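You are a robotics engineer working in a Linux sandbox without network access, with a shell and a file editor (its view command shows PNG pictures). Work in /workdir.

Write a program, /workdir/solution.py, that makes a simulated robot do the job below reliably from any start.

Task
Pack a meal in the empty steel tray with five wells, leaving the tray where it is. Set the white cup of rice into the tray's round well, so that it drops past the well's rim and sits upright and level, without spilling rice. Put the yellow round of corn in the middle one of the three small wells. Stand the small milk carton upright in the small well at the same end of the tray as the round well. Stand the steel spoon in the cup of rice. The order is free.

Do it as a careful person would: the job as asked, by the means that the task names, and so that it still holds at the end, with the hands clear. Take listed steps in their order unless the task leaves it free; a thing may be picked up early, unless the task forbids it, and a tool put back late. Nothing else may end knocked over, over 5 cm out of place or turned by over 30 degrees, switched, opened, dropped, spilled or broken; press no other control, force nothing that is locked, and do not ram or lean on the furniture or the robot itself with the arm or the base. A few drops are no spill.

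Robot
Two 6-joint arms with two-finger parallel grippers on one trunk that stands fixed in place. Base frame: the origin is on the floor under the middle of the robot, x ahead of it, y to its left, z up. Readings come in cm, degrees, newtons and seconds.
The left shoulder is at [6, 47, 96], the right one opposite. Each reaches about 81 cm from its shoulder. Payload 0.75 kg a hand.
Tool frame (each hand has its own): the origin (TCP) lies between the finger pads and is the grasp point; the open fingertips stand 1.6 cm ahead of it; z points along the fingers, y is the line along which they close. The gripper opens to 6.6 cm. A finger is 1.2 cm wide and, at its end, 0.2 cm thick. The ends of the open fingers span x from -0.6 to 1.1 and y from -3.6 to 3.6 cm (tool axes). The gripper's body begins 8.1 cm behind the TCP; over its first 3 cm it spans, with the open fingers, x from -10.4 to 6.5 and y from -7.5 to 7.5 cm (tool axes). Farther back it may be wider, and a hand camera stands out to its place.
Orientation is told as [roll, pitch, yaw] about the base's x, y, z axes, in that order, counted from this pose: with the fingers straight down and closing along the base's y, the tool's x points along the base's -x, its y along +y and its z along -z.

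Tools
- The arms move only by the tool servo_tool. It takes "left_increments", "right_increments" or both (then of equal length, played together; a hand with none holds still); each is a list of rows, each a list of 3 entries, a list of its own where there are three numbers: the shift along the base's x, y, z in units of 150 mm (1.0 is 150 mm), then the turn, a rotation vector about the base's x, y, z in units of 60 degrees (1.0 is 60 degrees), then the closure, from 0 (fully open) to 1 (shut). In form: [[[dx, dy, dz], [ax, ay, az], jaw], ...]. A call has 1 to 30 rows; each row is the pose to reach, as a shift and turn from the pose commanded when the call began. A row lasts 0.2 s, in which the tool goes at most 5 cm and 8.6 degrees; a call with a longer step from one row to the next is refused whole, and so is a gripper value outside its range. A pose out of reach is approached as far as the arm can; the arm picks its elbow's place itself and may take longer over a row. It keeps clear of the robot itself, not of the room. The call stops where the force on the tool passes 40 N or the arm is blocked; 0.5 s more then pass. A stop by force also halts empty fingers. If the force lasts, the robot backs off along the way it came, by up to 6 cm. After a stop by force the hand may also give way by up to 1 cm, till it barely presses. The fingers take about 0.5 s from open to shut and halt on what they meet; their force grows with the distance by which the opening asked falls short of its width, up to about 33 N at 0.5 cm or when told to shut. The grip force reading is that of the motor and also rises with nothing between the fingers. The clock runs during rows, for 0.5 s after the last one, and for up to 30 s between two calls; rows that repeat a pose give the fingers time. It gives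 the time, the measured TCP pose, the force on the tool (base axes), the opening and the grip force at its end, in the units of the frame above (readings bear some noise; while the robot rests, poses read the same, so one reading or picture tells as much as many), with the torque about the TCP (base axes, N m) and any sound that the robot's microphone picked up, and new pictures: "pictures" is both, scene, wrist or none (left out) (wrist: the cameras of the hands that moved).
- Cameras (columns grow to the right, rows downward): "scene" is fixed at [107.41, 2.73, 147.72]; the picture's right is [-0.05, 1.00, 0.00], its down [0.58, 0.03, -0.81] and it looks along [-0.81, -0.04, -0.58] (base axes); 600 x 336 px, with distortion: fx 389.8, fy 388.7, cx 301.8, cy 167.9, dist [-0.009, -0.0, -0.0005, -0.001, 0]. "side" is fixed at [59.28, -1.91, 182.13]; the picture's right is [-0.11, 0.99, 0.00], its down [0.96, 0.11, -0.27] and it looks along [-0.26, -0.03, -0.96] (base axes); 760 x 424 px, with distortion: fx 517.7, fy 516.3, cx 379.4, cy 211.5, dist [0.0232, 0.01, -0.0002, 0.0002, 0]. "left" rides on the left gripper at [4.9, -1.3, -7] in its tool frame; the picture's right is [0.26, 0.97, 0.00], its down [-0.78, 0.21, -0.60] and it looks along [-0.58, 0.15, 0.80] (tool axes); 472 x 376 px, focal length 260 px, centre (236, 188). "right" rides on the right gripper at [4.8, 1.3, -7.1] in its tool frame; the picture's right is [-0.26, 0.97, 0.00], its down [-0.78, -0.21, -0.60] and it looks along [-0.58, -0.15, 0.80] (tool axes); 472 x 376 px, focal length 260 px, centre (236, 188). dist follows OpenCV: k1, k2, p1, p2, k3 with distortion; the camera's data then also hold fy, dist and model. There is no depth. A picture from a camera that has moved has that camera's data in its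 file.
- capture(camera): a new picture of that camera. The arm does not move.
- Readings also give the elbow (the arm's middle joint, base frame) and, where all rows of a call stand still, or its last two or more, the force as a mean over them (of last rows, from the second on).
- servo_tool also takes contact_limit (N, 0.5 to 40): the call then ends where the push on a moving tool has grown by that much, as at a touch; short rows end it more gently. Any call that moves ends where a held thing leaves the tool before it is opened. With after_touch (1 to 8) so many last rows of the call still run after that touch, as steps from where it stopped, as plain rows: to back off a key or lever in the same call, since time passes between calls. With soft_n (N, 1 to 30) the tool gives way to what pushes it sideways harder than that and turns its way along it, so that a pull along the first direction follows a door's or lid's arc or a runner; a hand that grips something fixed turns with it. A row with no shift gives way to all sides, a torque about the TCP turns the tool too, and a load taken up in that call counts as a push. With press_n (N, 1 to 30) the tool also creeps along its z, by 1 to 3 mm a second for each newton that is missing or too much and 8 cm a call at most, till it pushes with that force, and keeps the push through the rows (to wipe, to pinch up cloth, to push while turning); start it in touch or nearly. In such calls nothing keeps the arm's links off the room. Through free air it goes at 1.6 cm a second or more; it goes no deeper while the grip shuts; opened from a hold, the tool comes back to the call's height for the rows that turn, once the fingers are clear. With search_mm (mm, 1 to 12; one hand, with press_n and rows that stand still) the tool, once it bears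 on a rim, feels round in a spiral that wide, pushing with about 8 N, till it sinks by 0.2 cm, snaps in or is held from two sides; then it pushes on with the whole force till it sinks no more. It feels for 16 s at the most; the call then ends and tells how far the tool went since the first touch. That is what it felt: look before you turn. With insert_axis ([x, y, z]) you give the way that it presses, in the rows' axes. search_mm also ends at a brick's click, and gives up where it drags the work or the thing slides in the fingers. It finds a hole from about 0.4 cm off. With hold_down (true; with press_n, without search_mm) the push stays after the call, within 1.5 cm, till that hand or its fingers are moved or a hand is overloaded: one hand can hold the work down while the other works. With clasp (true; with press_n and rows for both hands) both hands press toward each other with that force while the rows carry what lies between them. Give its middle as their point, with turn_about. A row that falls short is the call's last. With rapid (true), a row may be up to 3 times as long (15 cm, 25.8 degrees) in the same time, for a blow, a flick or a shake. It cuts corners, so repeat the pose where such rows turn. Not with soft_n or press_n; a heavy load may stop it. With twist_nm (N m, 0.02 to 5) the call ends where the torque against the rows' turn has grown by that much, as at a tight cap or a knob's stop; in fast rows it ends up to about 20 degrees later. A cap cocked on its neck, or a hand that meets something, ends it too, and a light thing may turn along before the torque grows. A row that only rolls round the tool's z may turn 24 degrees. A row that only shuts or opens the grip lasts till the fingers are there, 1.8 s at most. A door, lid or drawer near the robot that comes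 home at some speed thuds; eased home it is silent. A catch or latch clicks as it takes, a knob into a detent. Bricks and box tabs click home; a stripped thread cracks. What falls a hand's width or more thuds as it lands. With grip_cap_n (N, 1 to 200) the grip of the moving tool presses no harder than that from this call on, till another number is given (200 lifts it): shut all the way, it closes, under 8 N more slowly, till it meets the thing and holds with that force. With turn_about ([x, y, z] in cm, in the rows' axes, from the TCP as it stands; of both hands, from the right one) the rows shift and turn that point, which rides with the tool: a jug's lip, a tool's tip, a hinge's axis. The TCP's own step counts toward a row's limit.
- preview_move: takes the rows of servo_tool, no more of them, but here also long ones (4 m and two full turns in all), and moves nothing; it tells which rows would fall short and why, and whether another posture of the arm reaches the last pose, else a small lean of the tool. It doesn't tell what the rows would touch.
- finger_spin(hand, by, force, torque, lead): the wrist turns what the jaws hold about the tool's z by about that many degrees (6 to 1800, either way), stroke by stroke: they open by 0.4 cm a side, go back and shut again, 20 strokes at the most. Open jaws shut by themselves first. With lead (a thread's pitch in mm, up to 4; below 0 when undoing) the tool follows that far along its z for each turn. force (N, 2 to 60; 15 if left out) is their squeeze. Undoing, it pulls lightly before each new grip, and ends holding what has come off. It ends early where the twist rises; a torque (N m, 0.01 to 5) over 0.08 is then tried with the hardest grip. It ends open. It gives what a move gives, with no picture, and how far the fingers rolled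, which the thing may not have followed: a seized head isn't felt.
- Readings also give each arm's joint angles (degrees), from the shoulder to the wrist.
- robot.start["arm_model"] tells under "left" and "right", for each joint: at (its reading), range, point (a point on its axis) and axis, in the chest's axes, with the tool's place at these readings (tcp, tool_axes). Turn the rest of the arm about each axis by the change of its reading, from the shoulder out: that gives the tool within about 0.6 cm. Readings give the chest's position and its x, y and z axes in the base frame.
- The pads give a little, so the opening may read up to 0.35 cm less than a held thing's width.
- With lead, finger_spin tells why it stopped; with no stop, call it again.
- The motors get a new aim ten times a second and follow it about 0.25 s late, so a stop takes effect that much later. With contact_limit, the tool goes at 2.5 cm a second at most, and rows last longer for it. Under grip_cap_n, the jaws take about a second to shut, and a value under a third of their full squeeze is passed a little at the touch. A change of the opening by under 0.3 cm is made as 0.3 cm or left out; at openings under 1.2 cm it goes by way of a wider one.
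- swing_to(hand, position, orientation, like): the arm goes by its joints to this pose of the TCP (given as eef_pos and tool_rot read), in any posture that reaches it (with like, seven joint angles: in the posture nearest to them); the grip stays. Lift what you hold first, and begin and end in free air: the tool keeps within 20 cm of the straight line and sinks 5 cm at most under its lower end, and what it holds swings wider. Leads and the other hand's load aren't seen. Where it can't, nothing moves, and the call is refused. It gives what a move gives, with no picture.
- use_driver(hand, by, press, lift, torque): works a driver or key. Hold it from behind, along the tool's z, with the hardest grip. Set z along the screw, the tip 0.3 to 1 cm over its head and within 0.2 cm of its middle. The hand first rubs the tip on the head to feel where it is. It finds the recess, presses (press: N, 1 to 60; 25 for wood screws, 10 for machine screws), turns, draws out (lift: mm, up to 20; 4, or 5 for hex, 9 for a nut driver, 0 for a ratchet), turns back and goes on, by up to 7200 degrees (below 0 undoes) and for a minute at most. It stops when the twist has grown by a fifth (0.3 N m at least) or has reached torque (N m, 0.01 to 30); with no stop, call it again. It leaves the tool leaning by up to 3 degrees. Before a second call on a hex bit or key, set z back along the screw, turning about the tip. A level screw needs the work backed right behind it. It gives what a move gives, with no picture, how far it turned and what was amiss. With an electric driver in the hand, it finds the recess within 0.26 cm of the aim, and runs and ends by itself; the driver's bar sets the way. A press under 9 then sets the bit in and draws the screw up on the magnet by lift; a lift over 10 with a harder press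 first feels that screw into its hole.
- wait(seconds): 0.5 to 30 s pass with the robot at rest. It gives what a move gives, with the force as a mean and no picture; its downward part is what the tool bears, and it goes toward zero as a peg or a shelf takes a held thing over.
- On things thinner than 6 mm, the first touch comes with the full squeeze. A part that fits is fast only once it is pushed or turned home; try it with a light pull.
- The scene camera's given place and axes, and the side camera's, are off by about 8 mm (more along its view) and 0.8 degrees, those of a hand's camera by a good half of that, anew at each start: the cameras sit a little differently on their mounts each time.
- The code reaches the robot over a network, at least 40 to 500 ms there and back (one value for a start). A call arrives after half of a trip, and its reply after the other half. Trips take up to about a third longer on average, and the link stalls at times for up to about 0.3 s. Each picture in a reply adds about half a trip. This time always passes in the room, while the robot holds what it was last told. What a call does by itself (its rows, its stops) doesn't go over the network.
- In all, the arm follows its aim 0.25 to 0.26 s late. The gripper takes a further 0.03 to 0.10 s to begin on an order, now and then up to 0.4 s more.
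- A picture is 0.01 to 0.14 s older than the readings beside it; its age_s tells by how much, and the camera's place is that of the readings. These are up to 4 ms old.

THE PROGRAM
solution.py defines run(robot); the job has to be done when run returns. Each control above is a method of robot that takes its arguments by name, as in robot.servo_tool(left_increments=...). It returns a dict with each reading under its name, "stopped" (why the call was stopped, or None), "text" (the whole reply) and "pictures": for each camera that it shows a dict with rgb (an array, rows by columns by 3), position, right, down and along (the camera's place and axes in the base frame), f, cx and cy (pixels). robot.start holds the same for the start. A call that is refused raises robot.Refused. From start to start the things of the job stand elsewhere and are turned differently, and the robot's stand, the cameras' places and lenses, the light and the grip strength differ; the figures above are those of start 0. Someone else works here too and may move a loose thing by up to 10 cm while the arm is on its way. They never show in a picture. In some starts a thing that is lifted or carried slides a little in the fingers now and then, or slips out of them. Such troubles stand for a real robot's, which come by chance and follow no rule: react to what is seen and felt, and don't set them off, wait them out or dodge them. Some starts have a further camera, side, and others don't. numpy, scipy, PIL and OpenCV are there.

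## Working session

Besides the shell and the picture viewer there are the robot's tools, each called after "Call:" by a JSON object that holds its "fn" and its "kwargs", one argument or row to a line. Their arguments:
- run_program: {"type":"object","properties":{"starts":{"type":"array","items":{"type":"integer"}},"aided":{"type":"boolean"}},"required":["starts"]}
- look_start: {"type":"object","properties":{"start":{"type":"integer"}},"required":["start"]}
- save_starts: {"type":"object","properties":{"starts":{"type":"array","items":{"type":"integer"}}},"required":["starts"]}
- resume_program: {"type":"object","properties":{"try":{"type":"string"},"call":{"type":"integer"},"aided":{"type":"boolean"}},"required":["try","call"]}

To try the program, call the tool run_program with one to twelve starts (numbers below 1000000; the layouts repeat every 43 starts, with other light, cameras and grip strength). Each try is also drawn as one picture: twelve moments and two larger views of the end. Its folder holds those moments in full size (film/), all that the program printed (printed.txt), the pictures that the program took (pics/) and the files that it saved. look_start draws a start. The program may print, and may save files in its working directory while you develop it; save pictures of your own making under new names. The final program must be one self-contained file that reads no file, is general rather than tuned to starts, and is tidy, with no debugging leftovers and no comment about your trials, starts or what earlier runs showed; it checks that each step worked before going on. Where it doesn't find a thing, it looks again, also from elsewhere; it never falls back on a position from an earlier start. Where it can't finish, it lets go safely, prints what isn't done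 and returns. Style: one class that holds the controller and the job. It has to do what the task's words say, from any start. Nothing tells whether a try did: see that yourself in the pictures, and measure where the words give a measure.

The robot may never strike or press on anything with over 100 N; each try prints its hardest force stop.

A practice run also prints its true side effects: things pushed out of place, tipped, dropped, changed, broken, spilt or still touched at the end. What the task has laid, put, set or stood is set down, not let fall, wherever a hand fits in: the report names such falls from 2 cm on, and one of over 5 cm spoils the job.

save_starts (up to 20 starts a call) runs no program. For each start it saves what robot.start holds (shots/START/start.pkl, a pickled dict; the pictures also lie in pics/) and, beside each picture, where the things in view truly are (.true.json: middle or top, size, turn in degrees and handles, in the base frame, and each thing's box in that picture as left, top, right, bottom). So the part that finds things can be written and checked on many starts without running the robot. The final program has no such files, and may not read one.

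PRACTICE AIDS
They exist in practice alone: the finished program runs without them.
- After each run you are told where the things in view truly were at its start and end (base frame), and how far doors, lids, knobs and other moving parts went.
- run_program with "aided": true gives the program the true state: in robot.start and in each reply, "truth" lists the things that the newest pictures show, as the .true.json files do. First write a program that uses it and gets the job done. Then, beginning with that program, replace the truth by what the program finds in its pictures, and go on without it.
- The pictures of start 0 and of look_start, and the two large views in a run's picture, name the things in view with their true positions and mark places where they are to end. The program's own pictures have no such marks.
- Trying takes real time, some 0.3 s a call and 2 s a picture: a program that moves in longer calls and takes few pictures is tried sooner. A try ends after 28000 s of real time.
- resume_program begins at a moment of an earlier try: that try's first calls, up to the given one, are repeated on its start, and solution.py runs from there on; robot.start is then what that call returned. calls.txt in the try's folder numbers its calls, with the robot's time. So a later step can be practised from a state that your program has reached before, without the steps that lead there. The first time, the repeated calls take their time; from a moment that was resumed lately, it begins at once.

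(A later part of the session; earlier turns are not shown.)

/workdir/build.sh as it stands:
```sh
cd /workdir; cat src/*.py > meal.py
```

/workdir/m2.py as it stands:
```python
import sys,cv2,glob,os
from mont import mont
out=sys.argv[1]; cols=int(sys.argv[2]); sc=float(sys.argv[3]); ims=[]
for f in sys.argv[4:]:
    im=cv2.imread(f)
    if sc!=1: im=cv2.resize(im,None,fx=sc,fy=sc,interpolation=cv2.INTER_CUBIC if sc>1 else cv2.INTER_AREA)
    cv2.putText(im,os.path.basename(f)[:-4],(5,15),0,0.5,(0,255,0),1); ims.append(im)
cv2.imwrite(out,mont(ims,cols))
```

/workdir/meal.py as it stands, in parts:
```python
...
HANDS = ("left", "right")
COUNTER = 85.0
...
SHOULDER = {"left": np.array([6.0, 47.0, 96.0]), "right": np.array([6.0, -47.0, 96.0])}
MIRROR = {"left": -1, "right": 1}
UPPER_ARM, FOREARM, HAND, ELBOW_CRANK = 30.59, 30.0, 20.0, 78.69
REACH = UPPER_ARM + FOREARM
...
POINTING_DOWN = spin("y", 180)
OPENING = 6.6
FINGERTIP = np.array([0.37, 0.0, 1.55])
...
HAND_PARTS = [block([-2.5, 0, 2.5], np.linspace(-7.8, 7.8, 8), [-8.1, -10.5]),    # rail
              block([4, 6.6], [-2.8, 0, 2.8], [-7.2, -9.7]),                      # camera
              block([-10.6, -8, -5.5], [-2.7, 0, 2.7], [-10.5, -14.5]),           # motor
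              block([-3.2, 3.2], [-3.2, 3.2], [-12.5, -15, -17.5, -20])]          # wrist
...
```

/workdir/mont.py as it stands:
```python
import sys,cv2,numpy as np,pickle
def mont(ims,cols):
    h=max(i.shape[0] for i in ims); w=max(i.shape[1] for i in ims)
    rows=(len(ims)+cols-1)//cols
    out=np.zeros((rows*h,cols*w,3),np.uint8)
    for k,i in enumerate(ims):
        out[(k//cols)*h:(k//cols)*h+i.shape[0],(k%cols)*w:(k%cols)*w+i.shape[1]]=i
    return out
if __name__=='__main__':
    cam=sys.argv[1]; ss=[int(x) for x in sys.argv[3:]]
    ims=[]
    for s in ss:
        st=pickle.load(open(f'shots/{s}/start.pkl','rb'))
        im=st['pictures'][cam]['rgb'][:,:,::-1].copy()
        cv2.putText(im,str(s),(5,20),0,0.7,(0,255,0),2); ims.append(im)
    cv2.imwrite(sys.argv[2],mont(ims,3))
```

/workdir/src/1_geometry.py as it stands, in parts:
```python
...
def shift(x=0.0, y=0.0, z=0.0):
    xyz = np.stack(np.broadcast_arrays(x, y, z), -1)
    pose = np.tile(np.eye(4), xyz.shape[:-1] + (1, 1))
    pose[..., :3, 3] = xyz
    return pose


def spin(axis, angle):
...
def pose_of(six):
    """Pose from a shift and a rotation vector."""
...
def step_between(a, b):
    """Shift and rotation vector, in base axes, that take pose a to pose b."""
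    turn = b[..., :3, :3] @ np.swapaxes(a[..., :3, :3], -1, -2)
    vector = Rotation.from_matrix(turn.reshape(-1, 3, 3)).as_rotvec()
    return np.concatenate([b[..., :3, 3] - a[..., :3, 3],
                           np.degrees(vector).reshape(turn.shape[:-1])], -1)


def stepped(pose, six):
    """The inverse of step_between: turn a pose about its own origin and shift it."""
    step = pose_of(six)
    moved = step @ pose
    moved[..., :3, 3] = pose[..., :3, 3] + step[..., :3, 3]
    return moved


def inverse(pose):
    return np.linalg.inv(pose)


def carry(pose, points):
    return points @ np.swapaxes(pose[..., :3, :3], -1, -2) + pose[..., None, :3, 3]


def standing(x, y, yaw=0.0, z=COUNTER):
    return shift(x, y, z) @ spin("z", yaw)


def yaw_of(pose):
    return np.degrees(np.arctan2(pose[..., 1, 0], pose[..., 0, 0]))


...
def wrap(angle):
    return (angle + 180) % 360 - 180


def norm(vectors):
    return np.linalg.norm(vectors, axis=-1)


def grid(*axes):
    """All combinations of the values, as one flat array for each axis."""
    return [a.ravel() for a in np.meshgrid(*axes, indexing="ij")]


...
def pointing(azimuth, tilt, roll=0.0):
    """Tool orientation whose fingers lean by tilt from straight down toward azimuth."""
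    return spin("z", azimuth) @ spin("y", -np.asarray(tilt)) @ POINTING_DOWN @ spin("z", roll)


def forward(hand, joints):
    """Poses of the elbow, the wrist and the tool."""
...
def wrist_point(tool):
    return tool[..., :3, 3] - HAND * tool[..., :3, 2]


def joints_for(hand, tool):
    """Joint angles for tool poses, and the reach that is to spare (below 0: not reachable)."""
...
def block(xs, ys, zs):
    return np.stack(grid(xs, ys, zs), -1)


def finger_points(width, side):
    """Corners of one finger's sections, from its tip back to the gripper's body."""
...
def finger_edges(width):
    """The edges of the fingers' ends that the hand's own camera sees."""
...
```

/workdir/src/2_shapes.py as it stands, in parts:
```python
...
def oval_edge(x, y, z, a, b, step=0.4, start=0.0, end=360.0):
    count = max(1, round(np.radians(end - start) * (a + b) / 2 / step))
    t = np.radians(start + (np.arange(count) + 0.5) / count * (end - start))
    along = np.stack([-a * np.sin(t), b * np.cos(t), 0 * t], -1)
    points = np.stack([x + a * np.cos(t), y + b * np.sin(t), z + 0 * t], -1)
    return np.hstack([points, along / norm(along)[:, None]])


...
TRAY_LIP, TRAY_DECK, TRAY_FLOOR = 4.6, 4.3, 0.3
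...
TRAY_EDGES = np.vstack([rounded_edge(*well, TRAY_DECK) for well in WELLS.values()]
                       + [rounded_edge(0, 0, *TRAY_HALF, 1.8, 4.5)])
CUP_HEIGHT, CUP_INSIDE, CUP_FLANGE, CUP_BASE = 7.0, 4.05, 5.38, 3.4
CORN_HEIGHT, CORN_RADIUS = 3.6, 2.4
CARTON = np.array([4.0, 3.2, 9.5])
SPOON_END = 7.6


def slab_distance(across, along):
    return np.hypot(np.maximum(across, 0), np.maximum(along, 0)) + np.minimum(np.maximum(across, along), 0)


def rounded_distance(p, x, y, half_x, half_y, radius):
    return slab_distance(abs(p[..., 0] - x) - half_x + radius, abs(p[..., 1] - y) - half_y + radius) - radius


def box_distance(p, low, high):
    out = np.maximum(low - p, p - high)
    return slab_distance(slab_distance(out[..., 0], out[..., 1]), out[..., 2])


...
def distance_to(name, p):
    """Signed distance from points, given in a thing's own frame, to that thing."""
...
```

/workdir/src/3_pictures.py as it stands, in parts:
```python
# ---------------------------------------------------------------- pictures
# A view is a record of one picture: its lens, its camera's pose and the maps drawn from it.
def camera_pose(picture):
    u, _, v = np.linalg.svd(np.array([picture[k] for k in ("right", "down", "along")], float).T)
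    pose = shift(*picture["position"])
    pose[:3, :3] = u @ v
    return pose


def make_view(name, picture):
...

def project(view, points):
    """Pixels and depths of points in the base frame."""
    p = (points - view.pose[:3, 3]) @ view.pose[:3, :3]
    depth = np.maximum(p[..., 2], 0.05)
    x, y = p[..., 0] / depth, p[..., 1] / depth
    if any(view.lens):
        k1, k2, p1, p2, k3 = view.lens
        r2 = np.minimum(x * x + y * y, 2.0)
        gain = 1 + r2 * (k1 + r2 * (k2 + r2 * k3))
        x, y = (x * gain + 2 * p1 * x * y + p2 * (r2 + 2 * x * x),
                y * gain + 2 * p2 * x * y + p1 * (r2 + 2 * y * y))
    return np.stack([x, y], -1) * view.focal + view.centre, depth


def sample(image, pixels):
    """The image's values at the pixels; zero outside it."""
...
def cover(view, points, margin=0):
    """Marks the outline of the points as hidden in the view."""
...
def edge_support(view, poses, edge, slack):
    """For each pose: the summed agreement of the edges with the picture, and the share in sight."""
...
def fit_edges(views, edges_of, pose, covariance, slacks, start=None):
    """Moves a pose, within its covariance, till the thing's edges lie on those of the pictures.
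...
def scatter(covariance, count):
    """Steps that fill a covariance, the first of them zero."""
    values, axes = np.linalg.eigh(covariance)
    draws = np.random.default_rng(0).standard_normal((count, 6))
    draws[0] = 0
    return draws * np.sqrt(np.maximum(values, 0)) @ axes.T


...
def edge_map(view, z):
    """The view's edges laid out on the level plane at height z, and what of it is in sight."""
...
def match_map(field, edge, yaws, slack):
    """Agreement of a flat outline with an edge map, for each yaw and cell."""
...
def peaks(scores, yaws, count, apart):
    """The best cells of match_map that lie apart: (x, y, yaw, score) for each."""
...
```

View /workdir/v/a.png

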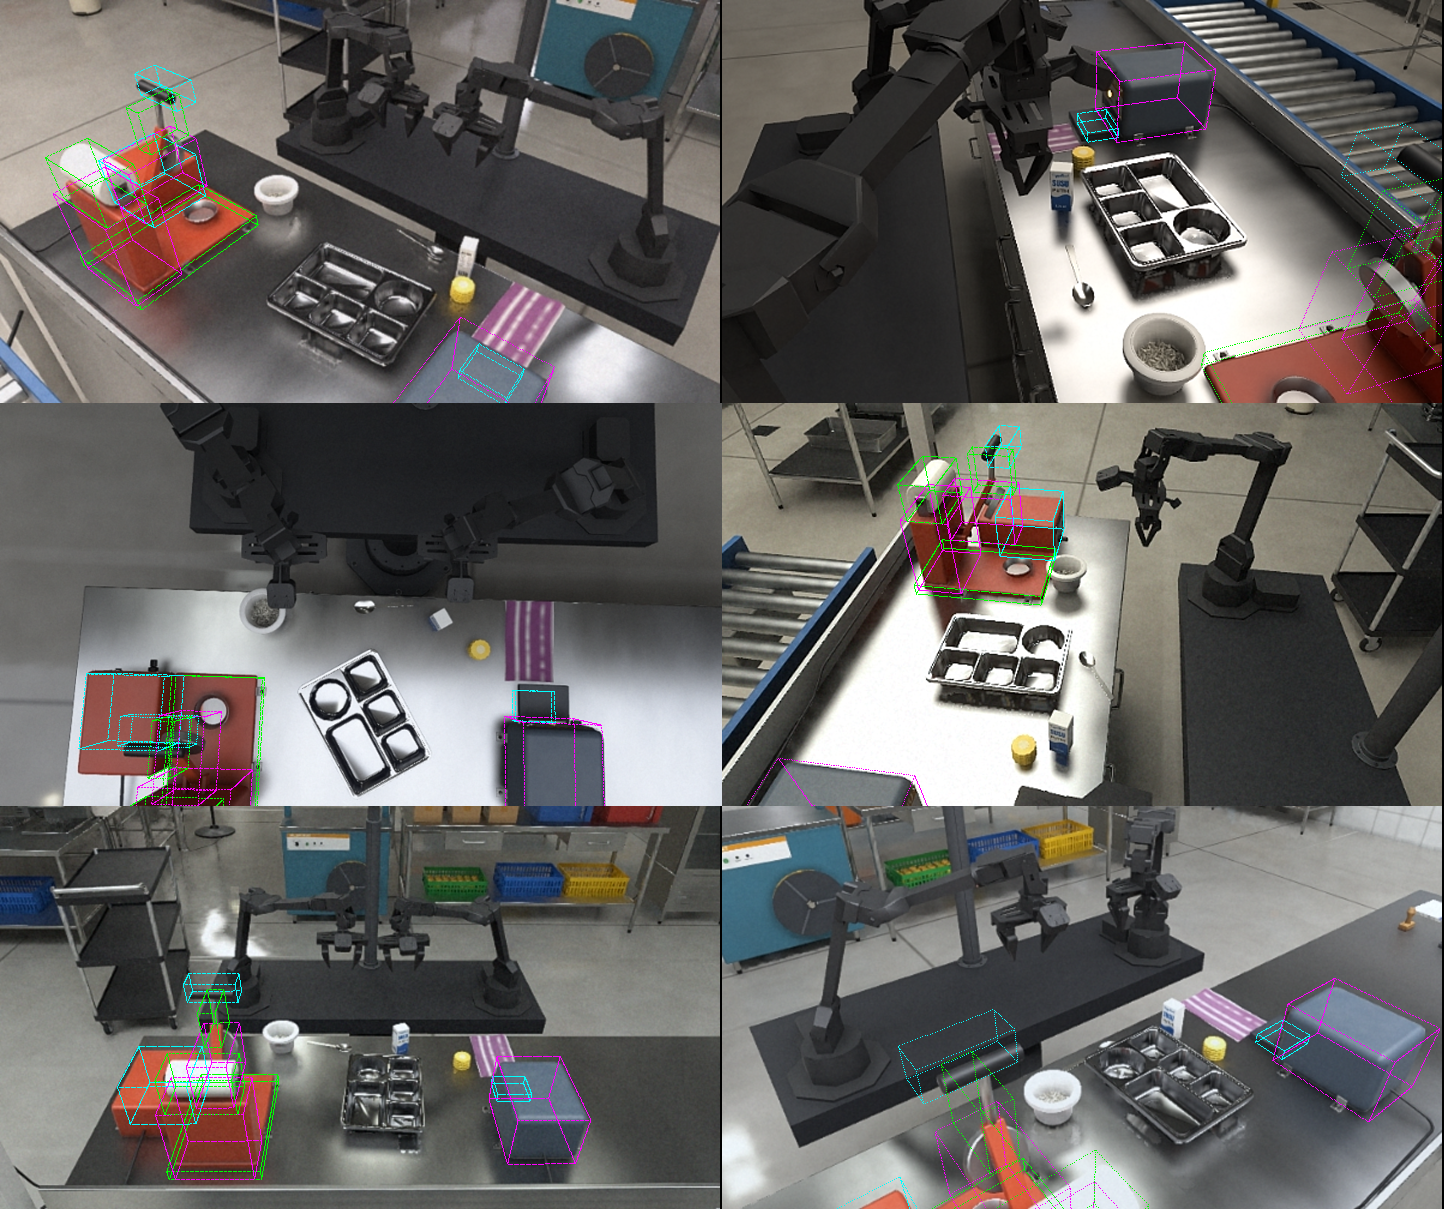

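```bash
cd /workdir; python - <<'E'
s=open('src/2_shapes.py').read()
s=s.replace('''SPOON_END = 7.6

''','''SPOON_END = 7.6

# What is bolted to the counter, as boxes from the near corner of the cup sealer's foot.
SEALER = np.array([((0, -22, 0), (33, 0, 2.8)), ((0, -37.5, 0), (20.5, -20, 13.5)),
                   ((23.5, -20.5, 0), (33, -1.5, 22))])
FIXTURES = np.vstack([SEALER, [((-3, -28, 2), (0, -23, 6)), ((24.5, -19, 21), (33.5, -3, 31)),
                               ((7.5, -16, 12), (24.5, -6, 27)), ((9.5, -13, 27), (17.5, -9, 37)),
                               ((9.5, -17, 36.5), (13.5, -5, 40.5)),
                               ((0, 63, 0), (8.5, 75, 2.5)), ((7.5, 60.5, 0), (30.5, 77.5, 15.5))]])
COUNTER_FRONT = -21.5

''',1)
open('src/2_shapes.py','w').write(s)
s=open('src/3_pictures.py').read()
s=s.replace('''def project(view, points):''','''def colour_mask(view, colour):
    """How surely each pixel has this colour, from 0 to 1."""
    hue, saturation, value = cv2.split(cv2.cvtColor(view.rgb, cv2.COLOR_RGB2HSV))
    middle, spread, least = {"orange": (10, 14, 0.45), "yellow": (50, 14, 0.3), "blue": (213, 18, 0.38)}[colour]
    return (np.clip((spread - abs(wrap(hue - middle))) / 4 + 0.5, 0, 1)
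            * np.clip((saturation - least) / 0.15 + 0.5, 0, 1) * np.clip(value / 0.05 - 2, 0, 1))


def project(view, points):''',1)
open('src/3_pictures.py','w').write(s)
E
cat > src/4_control.py <<'E'
# ---------------------------------------------------------------- the robot and the job

class Setback(Exception):
    """A step did not work out; the job goes on from a fresh look."""


# Unknowns of the calibration, six to a block, with the spread that each has at first.
UNKNOWNS = {"tray": (2, 2, 0.01, 0.01, 0.01, 3),
            "scene": (1, 1, 1, 0.7, 0.7, 0.7), "side": (1, 1, 1, 0.7, 0.7, 0.7),
            **{(hand, "joints"): (1.1, 1.1, 1.1, 2, 2.5, 2) for hand in HANDS},
            **{(hand, "mount"): (0.4, 0.4, 0.4, 0.4, 0.4, 0.4) for hand in HANDS},
            **{(name, "play"): (0.1, 0.1, 0.1, 0.2, 0.2, 0.2) for name in HANDS},
            **{(name, "play"): (0.1, 0.1, 0.1, 0.05, 0.05, 0.05) for name in ("scene", "side")}}
BLOCK = {key: slice(6 * i, 6 * i + 6) for i, key in enumerate(UNKNOWNS)}
SPREAD = np.concatenate(list(UNKNOWNS.values()))


class MealPacker:
    def __init__(self, robot):
        self.robot = robot
        self.readings = dict(robot.start)
        pictures = robot.start["pictures"]
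        self.fixed_cameras = [name for name in ("scene", "side") if name in pictures]
        self.mount = {h: inverse(self.read_pose(h)) @ camera_pose(pictures[h]) for h in HANDS}
        self.aim = {h: self.read_pose(h) for h in HANDS}
        self.closure = {h: 1 - self.width(h) / OPENING for h in HANDS}
        self.state = np.zeros(len(SPREAD))
        self.covariance = np.diag(SPREAD ** 2)
        self.tray_found_at = None
        self.station = None         # the near corner of the cup sealer's foot
        self.poses = {}             # where the things stand
        self.held = {}              # hand: (name, the thing's pose in the tool frame)

    # ------------------------------------------------------------ readings

    def read_pose(self, hand):
        roll, pitch, yaw = self.readings[f"{hand}_tool_rot"]
        return (shift(*self.readings[f"{hand}_eef_pos"])
                @ spin("z", yaw) @ spin("y", pitch) @ spin("x", roll) @ POINTING_DOWN)

    def joints(self, hand):
        return np.delete(np.array(self.readings[f"{hand}_joint angles"], float), 2)

    def width(self, hand):
        return self.readings[f"{hand}_grip_width"]

    def corrected(self, hand, read, joints, state):
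        """Where a tool truly is that reads this pose at these joint angles."""
        true = forward(hand, joints + state[..., BLOCK[hand, "joints"]])[2]
        return stepped(true @ inverse(forward(hand, joints)[2]) @ read, state[..., BLOCK[hand, "play"]])

    def tool(self, hand):
        return self.corrected(hand, self.read_pose(hand), self.joints(hand), self.state)

    # ------------------------------------------------------------ calibration

    def tray_pose(self, state):
        return stepped(self.tray_found_at, state[..., BLOCK["tray"]])

    def view_tool(self, view, state):
        return self.corrected(view.name, view.given @ inverse(self.mount[view.name]), view.joints, state)

    def view_pose(self, view, state):
        if view.name not in HANDS:
            return stepped(view.given, state[..., BLOCK[view.name]] + state[..., BLOCK[view.name, "play"]])
        error = shift(*FINGERTIP) @ pose_of(state[..., BLOCK[view.name, "mount"]]) @ shift(*-FINGERTIP)
        return self.view_tool(view, state) @ error @ self.mount[view.name]

    def forget(self, key):
        part = BLOCK[key]
        self.state[part] = 0
        self.covariance[part] = self.covariance[:, part] = 0
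        self.covariance[part, part] = np.diag(SPREAD[part] ** 2)

    def calibrate(self, view, edge, pose_at, least):
        """Kalman update from a thing of known pose in the view; tells how well its edges fit."""
        states = self.state + 0.01 * np.vstack([np.zeros(len(SPREAD)), np.eye(len(SPREAD))])
        cameras, things = self.view_pose(view, states), pose_at(states)
        view.pose, pose = cameras[0], things[0]
        slope = step_between(pose, view.pose @ inverse(cameras[1:]) @ things[1:]).T / 0.01
        spread = slope @ self.covariance @ slope.T + 1e-6 * np.eye(6)
        size = np.sqrt(np.linalg.eigvalsh(spread[:3, :3])[-1])
        slack = np.clip(size / 4, 0.1, 0.5)
        steps = scatter(2 * spread, 4000 if size > 0.8 else 600)
        support, in_sight = edge_support(view, stepped(pose, steps), edge[::2], slack)
        view.in_sight = in_sight[0]
        if in_sight[0] < (0.35 if size > 0.8 else 0.15):
            return None
        fits = [fit_edges([view], lambda *_: edge, pose, spread, (slack, slack / 2, 0.06, 0.04), steps[k])
                for k in np.argsort(-support)[:5 if size > 0.8 else 2]]
        support, in_sight = edge_support(view, stepped(pose, np.array([f[0] for f in fits])), edge, 0.08)
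        step, left = fits[support.argmax()]
        quality = support.max() / max(in_sight[support.argmax()], 0.1)
        view.surprise = np.sqrt(step @ np.linalg.solve(spread, step))
        if quality > least and view.surprise < 6:
            gain = self.covariance @ slope.T @ np.linalg.inv(spread)
            self.state = self.state + gain @ step
            self.covariance = self.covariance - gain @ (spread - left) @ gain.T
            view.pose = self.view_pose(view, self.state)
        return quality

    def place_view(self, view):
        """Sets the view's camera pose, as well as the tray in it allows."""
        self.forget((view.name, "play"))
        view.pose = self.view_pose(view, self.state)
        if self.tray_found_at is not None:
            view.quality = self.calibrate(view, TRAY_EDGES, self.tray_pose, 0.25)
            self.poses["tray"] = self.tray_pose(self.state)

    def take_view(self, name, fingers=False):
        view = make_view(name, self.robot.capture(camera=name)["pictures"][name])
        if name in HANDS:
            view.joints = self.joints(name)
        if fingers:
            view.finger_quality = self.calibrate(view, finger_edges(OPENING), lambda states: self.view_tool(view, states), 0.2)
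        view.pose = self.view_pose(view, self.state)
        self.cover_robot(view)
        self.place_view(view)
        return view

    def cover_robot(self, view):
        for hand in HANDS:
            tool = self.tool(hand)
            for side in (-1, 1):
                cover(view, carry(tool, finger_points(self.width(hand), side)), 4)
            if hand != view.name:
                for part in HAND_PARTS:
                    cover(view, carry(tool, part), 5)
                elbow, wrist, _ = forward(hand, self.joints(hand))
                cube = block(*[(-3.5, 3.5)] * 3)
                for a, b in ((SHOULDER[hand], elbow[:3, 3]), (elbow[:3, 3], wrist[:3, 3])):
                    cover(view, np.vstack([a + cube, b + cube]), 3)

    # ------------------------------------------------------------ free room

    def distance(self, points, skip=()):
        """From points to the nearest of the counter, its fixtures and the things on it."""
        flat = points.reshape(-1, 3)
        nearest = flat[:, 2] - COUNTER
        if self.station is None:
            nearest = np.minimum(nearest - 11, box_distance(flat, (50, -70, 0), (200, -28, 130)))
        else:
            for low, high in FIXTURES + self.station:
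                near = np.flatnonzero(((flat > low - 9) & (flat < high + 9)).all(1))
                nearest[near] = np.minimum(nearest[near], box_distance(flat[near], low, high))
        for name, pose in self.poses.items():
            if name not in skip:
                near = np.flatnonzero(abs(flat - pose[:3, 3]).max(1) < (26 if name == "tray" else 16))
                nearest[near] = np.minimum(nearest[near], distance_to(name, carry(inverse(pose), flat[near])))
        return nearest.reshape(points.shape[:-1])

    def body_room(self, hand, tools):
        """Room around the gripper's body and the forearm, the other hand counted in."""
        elbow, wrist, _ = forward(hand, joints_for(hand, tools)[0])
        arm = elbow[:, None, :3, 3] + np.linspace(0.4, 1, 5)[:, None] * (wrist - elbow)[:, None, :3, 3]
        points = np.concatenate([carry(tools, np.vstack(HAND_PARTS)), arm], 1)
        other = self.tool(HANDS[hand == "left"])
        to_other = box_distance(carry(inverse(other), points), (-12, -9, -26), (8, 9, 3))
        room = np.minimum(self.distance(points), to_other)
        room[:, -arm.shape[1]:] -= 4.5
        return room.min(1)

    def finger_room(self, tools, width, skip=()):
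        points = np.vstack([finger_points(width, side) for side in (-1, 1)])
        return self.distance(carry(tools, points), skip).min(1)

    def room(self, hand, tools):
        """Room around the hand as it is now, with what it holds."""
        room = np.minimum(self.body_room(hand, tools), self.finger_room(tools, self.width(hand)))
        if hand in self.held:
            name, in_hand = self.held[hand]
            room = np.minimum(room, self.distance(carry(tools @ in_hand, hull_points(name))).min(1))
        return room

    # ------------------------------------------------------------ motion

    def servo(self, hand, aims, **options):
        """Plays the aims as rows, and raises Setback where the robot stops short."""
        for first in range(0, len(aims), 25):
            part = aims[first:first + 25]
            rows = [[list(s[:3] / 15), list(s[3:] / 60), float(self.closure[hand])]
                    for s in step_between(self.aim[hand], part)]
            reply = self.robot.servo_tool(**{f"{hand}_increments": rows}, **options)
            self.readings.update(reply)
            self.aim[hand] = self.read_pose(hand) if reply["stopped"] else part[-1]
            if reply["stopped"]:
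                raise Setback(f"the {hand} arm stopped: {reply['stopped']}")

    def play(self, hand, path, pace):
        """Follows a finely sampled path, gently at its ends, at up to pace cm a row."""
        steps = step_between(path[:-1], path[1:])
        effort = np.maximum(norm(steps[:, :3]) / pace, norm(steps[:, 3:]) / (2 * pace))
        effort = np.concatenate([[0], np.cumsum(effort)])
        count = int(effort[-1]) + (3 if effort[-1] > 1 else 1)
        speed = np.minimum(np.minimum(np.arange(1, count + 1), np.arange(count, 0, -1)), 3 if count > 4 else 1)
        marks = np.interp(np.cumsum(speed) / speed.sum() * effort[-1], effort, np.arange(len(path)))
        index = np.minimum(marks.astype(int), len(steps) - 1)
        aims = stepped(path[index], steps[index] * (marks - index)[:, None])
        self.servo(hand, np.concatenate([aims, path[-1:]]))

    def route(self, hand, start, goal, level):
        """Tool poses from start to goal over what is in the way. level: only turn about the vertical."""
        def raised(tool, height):
            wrist = wrist_point(tool) + (0, 0, height - tool[2, 3]) - SHOULDER[hand]
            flat = np.sqrt(max((REACH - 1.5) ** 2 - wrist[2] ** 2, 1.0))
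            wrist[:2] *= min(1.0, flat / norm(wrist[:2]))
            return shift(*(wrist + SHOULDER[hand] - wrist_point(tool))) @ tool if height > tool[2, 3] else tool

        def leg(a, b, count):
            share = np.linspace(0, 1, count)[:, None]
            if level:
                tools = stepped(a, share * step_between(a, b))
            else:
                qa, qb = joints_for(hand, a)[0], joints_for(hand, b)[0]
                tools = forward(hand, qa + share * (qb - qa))[2]
            tools[:, :3, 3] = wrist_point(a) + share * (wrist_point(b) - wrist_point(a)) + HAND * tools[:, :3, 2]
            return tools

        best, best_score = None, -np.inf
        for k, height in enumerate([0] + list(max(start[2, 3], goal[2, 3]) + np.array([0, 2, 4, 7, 10, 15, 21]))):
            a, b = raised(start, height), raised(goal, height)
            path = np.concatenate([leg(start, a, 8), leg(a, b, 50), leg(b, goal, 8)])
            room = self.room(hand, path)
            ends = min(room[0], room[-1], 1.0)
            score = min(room[8:-8].min(), 3.0) + 2 * min(room.min() - ends, 0) - 0.05 * k
            score += min(joints_for(hand, path)[1].min() + 1, 0)
            if score > best_score:
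                best, best_score = path, score
        return best, best_score

    def travel(self, hand, goal, pace=3.5):
        """A long move through free air; it ends within a centimetre or two of the goal."""
        self.forget((hand, "play"))
        level = hand in self.held and self.held[hand][0] != "spoon"
        path, score = self.route(hand, self.tool(hand), goal, level)
        if score < 0.3:
            raise Setback(f"no free way for the {hand} arm")
        path = forward(hand, joints_for(hand, path)[0] - self.state[BLOCK[hand, "joints"]])[2]
        # The soft joints leave the tool low after a rise and high after a descent.
        share = np.linspace(0, 1, len(path))[:, None]
        lead = np.maximum(1 - 6 * share, 0) * step_between(path[0], self.aim[hand])
        lead[:, 2] += np.interp(share[:, 0], (0, 0.1, 0.85, 1), (0, 1.2, 1.2, 0))
        self.play(hand, self.within_reach(hand, stepped(path, lead)), pace)
        lead = step_between(self.read_pose(hand), self.aim[hand])
        self.aim[hand] = stepped(self.read_pose(hand), np.clip(lead, (-1, -1, -2.5, -4, -4, -4), (1, 1, 3, 4, 4, 4)))

    def within_reach(self, hand, aims):
        wrist = wrist_point(aims) - SHOULDER[hand]
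        excess = np.maximum(1 - (REACH - 0.3) / norm(wrist), 0)
        return shift(*(-wrist * excess[:, None]).T) @ aims

    def creep(self, hand, goal, tries=1, within=0.15, pace=1.5):
        """A short straight move by what is missing to the goal, made again while it falls short."""
        for attempt in range(tries):
            missing = step_between(self.tool(hand), goal)
            if attempt and norm(missing[:3]) < within and norm(missing[3:]) < 12 * within:
                break
            path = stepped(self.aim[hand], np.linspace(0, 1, 12)[:, None] * missing)
            self.play(hand, self.within_reach(hand, path), pace)

    def grip(self, hand, opening, force=200):
        self.closure[hand] = float(np.clip(1 - opening / OPENING, 0, 1))
        self.servo(hand, np.array([self.aim[hand]] * 3), grip_cap_n=force)

    def vantage(self, hand, target, distance, direction):
        """A free tool pose whose camera sees the target from about that far, along about that direction."""
        tools = pointing(*grid(np.arange(-180, 180, 15), (-20, -10, 0, 15, 30, 45), np.arange(-180, 180, 30)))
        sight = tools[:, :3, :3] @ self.mount[hand][:3, :3] @ (0, -0.2, 0.98)
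        tools[:, :3, 3] = target - distance * sight - tools[:, :3, :3] @ self.mount[hand][:3, 3]
        joints, spare = joints_for(hand, tools)
        score = (sight @ direction / norm(direction) - 0.0004 * abs(joints - self.joints(hand)).sum(1)
                 + 0.02 * np.minimum(spare, 3))
        order = [k for k in np.argsort(-score) if spare[k] > 1 and sight[k, 2] < -0.45][:60]
        if order:
            for tool in tools[order][self.room(hand, tools[order]) > 3][:5]:
                if self.route(hand, self.tool(hand), tool, False)[1] > 0.5:
                    return tool
        return None

    def park(self, hand):
        m = MIRROR[hand]
        self.travel(hand, shift(27, -m * 33, 114) @ pointing(m * 50, 0))

E
cat > src/5_job.py <<'E'
    # ------------------------------------------------------------ finding the tray and the fixtures

    def find_tray(self, views):
        """Takes the place on which the views agree most."""
        yaws = np.arange(0, 360, 5)
        found = np.array([peak for view in views for peak in peaks(
            match_map(edge_map(view, COUNTER + TRAY_DECK)[0], TRAY_EDGES, yaws, 0.3), yaws, 1, 3)])
        alike = (norm(found[:, None, :2] - found[:, :2]) < 6) & (abs(wrap(found[:, None, 2] - found[:, 2])) < 15)
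        x, y, yaw, _ = found[(alike @ found[:, 3] ** 2 + found[:, 3] ** 2).argmax()]
        self.tray_found_at = standing(x, y, yaw)
        self.forget("tray")
        for view in views:
            self.place_view(view)

    def find_station(self, views):
        """Slides the orange sealer's shape over the counter till it fills the orange in the views."""
        shape = np.vstack([block(*(np.linspace(a + 0.5, b - 0.5, n) for a, b, n in zip(low, high, (6, 6, 2))))
                           for low, high in SEALER])
        corners = block(np.arange(35, 70), np.arange(-55, -12), [COUNTER])
        score = sum(sample((2 * colour_mask(view, "orange") - 1) * view.free,
                           project(view, corners[:, None] + shape)[0]).mean(1) for view in views)
        self.station = corners[score.argmax()]

    def look_from(self, hand, target, distance, direction, fingers=False):
        tool = self.vantage(hand, np.asarray(target, float), distance, np.asarray(direction, float))
        if tool is None:
            return []
        self.travel(hand, tool)
        return [self.take_view(hand, fingers)]

    def survey(self):
        for hand in HANDS:
            self.grip(hand, OPENING)
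            self.park(hand)
        views = [self.take_view(name, name in HANDS) for name in (*self.fixed_cameras, *HANDS)]
        self.find_tray(views)
        self.find_station(views)
        for hand in HANDS:
            m = MIRROR[hand]
            tray = self.poses["tray"][:3, 3] + (0, 0, TRAY_DECK)
            front = self.station[0] + COUNTER_FRONT + 10
            for target, distance, direction in ((tray, 32, (0, 0, -1)), (tray, 34, (0.8, 0, -1)),
                                                ((front, -m * 14, COUNTER), 32, (0, 0, -1))):
                views += self.look_from(hand, target, distance, direction, True)
            self.park(hand)
        return views


def run(robot):
    MealPacker(robot).survey()
E
cat >> src/2_shapes.py <<'E'
def hull_points(name):
    """Points on a thing's surface, in its own frame."""
    if name == "carton":
        return block((-2, 2), (-1.6, 1.6), np.linspace(0, CARTON[2], 5))
    if name == "spoon":
        return np.vstack([block(np.linspace(-SPOON_END, SPOON_END, 9), [0], [0.3]), block([5], (-1.8, 1.8), [0.3])])
    rings = ((CUP_BASE, 0), (3.8, 3), (CUP_FLANGE, 6.5)) if name == "cup" else ((CORN_RADIUS, 0), (CORN_RADIUS, CORN_HEIGHT))
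    return np.vstack([oval_edge(0, 0, z, r, r, 1.5)[:, :3] for r, z in rings])


E
sh build.sh
cat > harness.py <<'E'
"""development: records a run, and replays it"""
import pickle, sys, cv2, numpy as np, traceback, time
def pack(rep):
    d=dict(rep); d['pictures']={n:{**p,'rgb':cv2.imencode('.png',np.asarray(p['rgb']))[1]} for n,p in (rep.get('pictures') or {}).items()}; return d
def unpack(rep):
    d=dict(rep); d['pictures']={n:{**p,'rgb':cv2.imdecode(p['rgb'],1)} for n,p in rep['pictures'].items()}; return d
class Recorder:
    def __init__(s,robot,drop=()):
        s.r=robot; s.start=dict(robot.start); s.Refused=robot.Refused
        s.start['pictures']={n:p for n,p in s.start['pictures'].items() if n not in drop}
        s.log=[('start',{},pack(s.start))]; s.truth={}; s.note(s.start)
    def note(s,rep):
        for t in rep.get('truth') or []: s.truth[t['name']]=t
    def __getattr__(s,name):
        def call(**kw):
            rep=getattr(s.r,name)(**kw); s.log.append((name,kw,pack(rep))); s.note(rep); return rep
        return call
    def save(s): pickle.dump(s.log,open('log.pkl','wb'))
class End(BaseException): pass
class Replay:
    class Refused(Exception): pass
    def __init__(s,path,drop=()):
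        s.log=pickle.load(open(path+'/log.pkl','rb')); s.start=unpack(s.log[0][2]); s.k=0; s.truth={}; s.note(s.start)
        s.start['pictures']={n:p for n,p in s.start['pictures'].items() if n not in drop}
    note=Recorder.note
    def next(s,name,**kw):
        s.k+=1
        if s.k>=len(s.log) or s.log[s.k][0]!=name or kw.get('camera')!=s.log[s.k][1].get('camera'): raise End(s.k)
        rep=unpack(s.log[s.k][2]); s.note(rep); return rep
    def __getattr__(s,name): return lambda **kw: s.next(name,**kw)
def record(robot,job,drop=()):
    r=Recorder(robot,drop); out=sys.stdout; sys.stdout=open('out.txt','w')
    try: job(r)
    except Exception: traceback.print_exc(file=sys.stdout); print('CRASH',traceback.format_exc()[-300:],file=out)
    finally: r.save(); sys.stdout.close(); sys.stdout=out
E
cat > solution.py <<'E'
import sys; sys.path.insert(0,'/workdir')
import harness, meal, numpy as np, time
def job(r):
    m=meal.MealPacker(r); t=time.process_time(); vs=m.survey()
    for v in vs: print(v.name,np.round(v.pose[:3,3]),np.round(v.pose[:3,2],2),{k:np.round(getattr(v,k),2) for k in ('in_sight','quality','surprise','finger_quality') if getattr(v,k,None) is not None})
    print(m.station,np.round(m.poses['tray'][:2,3],2),meal.yaw_of(m.poses['tray']),r.truth.get('steel meal tray'))
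    print(np.round(m.state.reshape(-1,6),2)); print('cpu',time.process_time()-t,'t',m.readings['t'])
def run(robot): harness.record(robot,job)
E
```

```text
(no output)
```

Call:
{"fn": "run_program", "kwargs": {
  "starts": [9],
  "aided": true
}}

```text
start 9: the program ran to its end; ended at 53 s after 23 calls; force stops 0; side effects: none; picture: runs/008_start9/film.png
truly, at the start (base frame, cm): rice measuring cup middle [40.2, -17.1, 88.5], turned -172.0 degrees; left meal tray round well top [49.8, 0.4, 85.3], turned -90.0 degrees; corn round middle [48.2, 21.8, 86.8], turned 179.0 degrees; left meal tray middle small well top [58.4, 10.4, 85.3], turned -90.0 degrees; small plain milk carton middle [34.9, 18.3, 89.7], turned -156.0 degrees; left meal tray corner well top [49.1, 10.4, 85.3], turned -90.0 degrees; tasting spoon middle [35.0, -1.8, 85.2], turned -119.0 degrees; counter cloth middle [39.4, 36.9, 85.1], its own corners [[49.5, 30.9, 85.1], [49.4, 31.1, 85.3], [29.4, 31.4, 85.2], [29.4, 31.1, 85.1]], 52% lying open; steel meal tray middle [58.4, 5.0, 87.3], turned -90.0 degrees; label printer start button middle [58.3, 45.0, 93.2], slid to -0.0 (shut 0.0, open 0.5)
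truly, at the end (base frame, cm): rice measuring cup middle [40.2, -17.1, 88.5], turned -172.0 degrees; left meal tray round well top [49.8, 0.4, 85.3], turned -90.0 degrees; corn round middle [48.2, 21.8, 86.8], turned 179.0 degrees; left meal tray middle small well top [58.4, 10.4, 85.3], turned -90.0 degrees; small plain milk carton middle [34.9, 18.3, 89.7], turned -156.0 degrees; left meal tray corner well top [49.1, 10.4, 85.3], turned -90.0 degrees; tasting spoon middle [35.0, -1.8, 85.2], turned -119.0 degrees; counter cloth middle [39.4, 36.9, 85.1], its own corners [[49.5, 30.9, 85.1], [49.4, 31.1, 85.3], [29.4, 31.4, 85.2], [29.4, 31.1, 85.1]], 52% lying open; cup sealer lever middle [65.2, -40.0, 110.3], turned to -0.0 degrees (shut 0.0, open 63.0); label printer start button middle [58.3, 45.0, 93.2], slid to -0.0 (shut 0.0, open 0.5); cup sealer switch middle [48.7, -54.5, 89.0], turned to 0.0 degrees (shut 0.0, open 90.0)
truly, parts that move: label printer start button slides from 0 (shut) to 5 (open) mm: -0 at the start, -0 to -0 on the way, -0 at the end; cup sealer lever turns from 0 (shut) to 63 (open) degrees: -0 at the start, -0 to -0 on the way, -0 at the end; cup sealer switch turns from 0 (shut) to 90 (open) degrees: 0 at the start, 0 to 0 on the way, 0 at the end; packing counter third column first drawer slides from 0 (shut) to 432 (open) mm: 0 at the start, 0 to 0 on the way, 0 at the end
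```

```bash
cd /workdir; cat runs/008_start9/out.txt; python m2.py v/a.png 4 0.8 runs/008_start9/pics/*{left,right}.png; ls runs/008_start9/pics | head -30 | tr '\n' ' '
```

```text
scene [ 95.  11. 160.] [-0.69 -0.13 -0.71] {'in_sight': np.float32(0.75), 'quality': np.float64(0.56), 'surprise': np.float64(0.96)}
side [ 60.  -2. 218.] [-0.21  0.01 -0.98] {'in_sight': np.float32(1.0), 'quality': np.float64(0.66), 'surprise': np.float64(1.87)}
left [ 23.  36. 121.] [ 0.42 -0.35 -0.84] {'in_sight': np.float32(1.0), 'quality': np.float64(0.73), 'surprise': np.float64(1.8), 'finger_quality': np.float64(0.87)}
right [ 23. -37. 122.] [ 0.45  0.33 -0.83] {'in_sight': np.float32(1.0), 'quality': np.float64(0.7), 'surprise': np.float64(1.32), 'finger_quality': np.float64(0.75)}
left [ 48.  13. 121.] [ 0.2  -0.05 -0.98] {'in_sight': np.float32(0.82), 'quality': np.float64(0.73), 'surprise': np.float64(4.36), 'finger_quality': np.float64(0.75)}
left [ 41.   8. 117.] [ 0.46  0.14 -0.87] {'in_sight': np.float32(0.88), 'quality': np.float64(0.7), 'surprise': np.float64(1.16), 'finger_quality': np.float64(0.8)}
left [ 36.  10. 116.] [ 0.06  0.33 -0.94] {'in_sight': np.float32(0.28), 'quality': np.float64(0.67), 'surprise': np.float64(0.81), 'finger_quality': np.float64(0.81)}
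right [ 48.  -2. 119.] [ 0.21  0.04 -0.98] {'in_sight': np.float32(0.85), 'quality': np.float64(0.7), 'surprise': np.float64(1.52), 'finger_quality': np.float64(0.75)}
right [ 40.   3. 117.] [ 0.47 -0.15 -0.87] {'in_sight': np.float32(0.88), 'quality': np.float64(0.66), 'surprise': np.float64(1.27), 'finger_quality': np.float64(0.79)}
right [ 37.  -9. 116.] [-0.01 -0.35 -0.94] {'in_sight': np.float32(0.06), 'surprise': np.float64(0.35), 'finger_quality': np.float64(0.91)}
[ 50. -31.  85.] [57.45  5.09] -89.90541876955378 {'name': 'steel meal tray', 'centre': [58.4, 5.0, 87.3], 'size': [21.6, 29.6, 4.6], 'yaw': -90.0, 'tilt': 0, 'foot_top_z': [85.0, 89.6]}
[[-2.05  0.09 -0.   -0.    0.    0.09]
 [-0.57  0.3   0.33  0.18 -0.2   0.68]
 [-0.7  -0.09  1.65  0.04  0.62  0.17]
 [-0.43 -0.16  0.71  1.4   2.62 -1.94]
 [ 0.58 -0.64  0.85 -1.27  1.14 -0.87]
 [ 0.38 -0.02 -0.26 -0.25  0.08 -0.55]
 [ 0.5  -0.03 -0.43  0.06 -0.04 -0.05]
 [ 0.    0.    0.    0.    0.    0.  ]
 [ 0.    0.    0.    0.    0.    0.  ]
 [-0.01  0.    0.    0.   -0.    0.  ]
 [-0.01 -0.    0.02  0.    0.    0.  ]]
cpu 6.389553771 t 53.2
000_left.json 000_left.png 000_right.json 000_right.png 000_scene.json 000_scene.png 000_side.json 000_side.png 006_scene.json 006_scene.png 007_side.json 007_side.png 008_left.json 008_left.png 009_right.json 009_right.png 012_left.json 012_left.png 014_left.json 014_left.png 017_left.json 017_left.png 023_right.json 023_right.png 025_right.json 025_right.png 028_right.json 028_right.png 
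```

View /workdir/v/a.png

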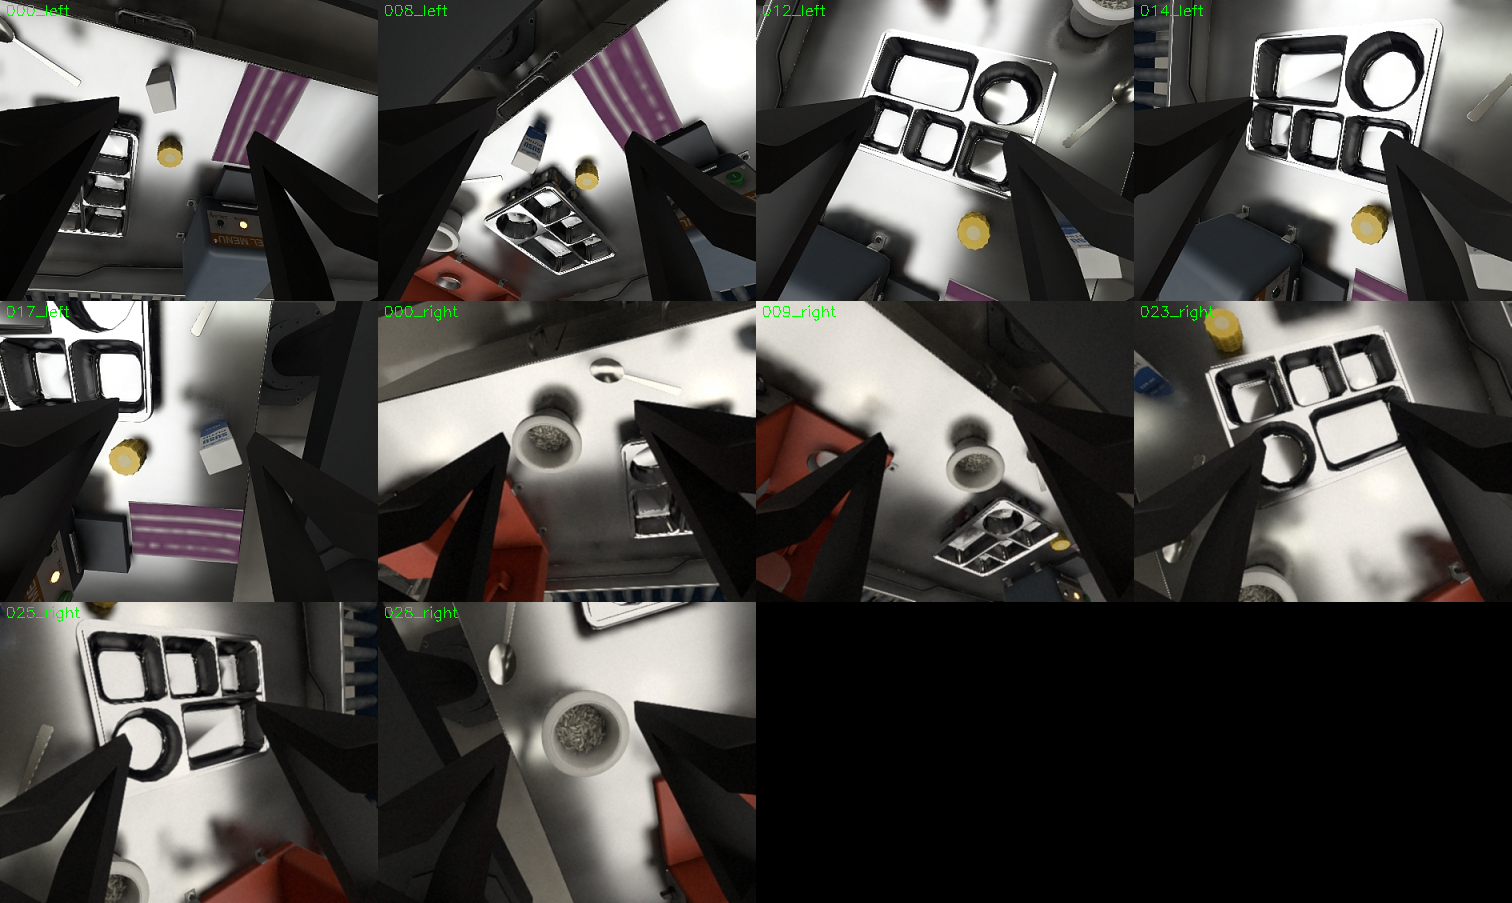

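```bash
cd /workdir; python - <<'E'
s=open('src/4_control.py').read()
a=s.index('    def vantage('); b=s.index('    def park(')
s=s[:a]+'''    def vantage(self, hand, points, distance, direction):
        """A free tool pose whose camera sees the points from about that far, along about that direction."""
        tools = pointing(*grid(np.arange(-180, 180, 15), (-20, -10, 0, 15, 30, 45), np.arange(-180, 180, 30)))
        sight = tools[:, :3, :3] @ self.mount[hand][:3, :3] @ (0, -0.25, 0.97)
        tools[:, :3, 3] = points.mean(0) - distance * sight - tools[:, :3, :3] @ self.mount[hand][:3, 3]
        joints, spare = joints_for(hand, tools)
        blank = self.blank_view[hand]
        seen = sample(blank.free, project(blank, carry(inverse(tools), points))[0]).mean(1)
        score = (sight @ direction / norm(direction) + 0.7 * seen + 0.02 * np.minimum(spare, 3)
                 - 0.0003 * abs(joints - self.joints(hand)).sum(1))
        order = [k for k in np.argsort(-score) if spare[k] > 1 and sight[k, 2] < -0.45][:60]
        if order:
            for tool in tools[order][self.room(hand, tools[order]) > 3][:5]:
                if self.route(hand, self.tool(hand), tool, False)[1] > 0.5:
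                    return tool
        return None

'''+s[b:]
s=s.replace('''        self.aim = {h''','''        self.blank_view = {h: make_view(h, pictures[h]) for h in HANDS}      # in the tool frame
        for hand, view in self.blank_view.items():
            view.pose = self.mount[hand]
            for side in (-1, 1):
                cover(view, finger_points(OPENING, side), 10)
        self.aim = {h''',1)
a=s.index('    def place_view('); b=s.index('    def cover_robot(')
s=s[:a]+'''    def place_view(self, view, fingers=False):
        """Sets the view's camera pose, as well as the open fingers and the tray in it allow."""
        self.forget((view.name, "play"))
        if fingers and view.name in HANDS:
            free, view.free = view.free, np.ones_like(view.free)
            view.finger_quality = self.calibrate(view, finger_edges(OPENING), lambda states: self.view_tool(view, states), 0.4)
            view.free = free
        if self.tray_found_at is not None:
            view.quality = self.calibrate(view, TRAY_EDGES, self.tray_pose, 0.3)
            self.poses["tray"] = self.tray_pose(self.state)

    def recalibrate(self, views):
        """Goes over the views once more, from the present estimate and with none of its certainty."""
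        estimate, self.covariance = self.state.copy(), np.diag(SPREAD ** 2)
        for view in views:
            self.place_view(view, True)
        self.state = self.state - self.covariance @ (estimate / SPREAD ** 2)
        for view in views:
            self.place_view(view)

    def take_view(self, name, fingers=False):
        view = make_view(name, self.robot.capture(camera=name)["pictures"][name])
        if name in HANDS:
            view.joints = self.joints(name)
        view.pose = self.view_pose(view, self.state)
        self.cover_robot(view)
        self.place_view(view, fingers)
        return view

'''+s[b:]
open('src/4_control.py','w').write(s)
s=open('src/5_job.py').read()
a=s.index('    def look_from(')
s=s[:a]+'''    def look_from(self, hand, points, distance, direction, fingers=False):
        tool = self.vantage(hand, points, distance, np.asarray(direction, float))
        if tool is None:
            return []
        self.travel(hand, tool)
        return [self.take_view(hand, fingers)]

    def survey(self):
        for hand in HANDS:
            self.grip(hand, OPENING)
            self.park(hand)
        views = [self.take_view(name, True) for name in (*self.fixed_cameras, *HANDS)]
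        self.find_tray(views)
        self.find_station(views)
        for hand in HANDS:
            m = MIRROR[hand]
            tray = carry(self.poses["tray"], TRAY_EDGES[::10, :3])
            front = self.station[0] + COUNTER_FRONT
            strip = block(front + np.array([2, 8, 14]), -m * np.arange(-12, 25, 4), [COUNTER])
            side = block(front + np.arange(2, 31, 7), -m * np.arange(10, 41, 6), [COUNTER + 3])
            for points, distance, direction in ((tray, 32, (0, 0, -1)), (tray, 32, (0.2, m, -1)),
                                                (strip, 32, (0.3, 0, -1)), (side, 34, (0, 0, -1))):
                views += self.look_from(hand, points, distance, direction, True)
            self.park(hand)
        self.recalibrate(views)
        return views


def run(robot):
    MealPacker(robot).survey()
'''
open('src/5_job.py','w').write(s)
E
sh build.sh; sed -i "s/np.round(getattr(v,k),2)/round(float(getattr(v,k)),2)/" solution.py
```

```text
(no output)
```

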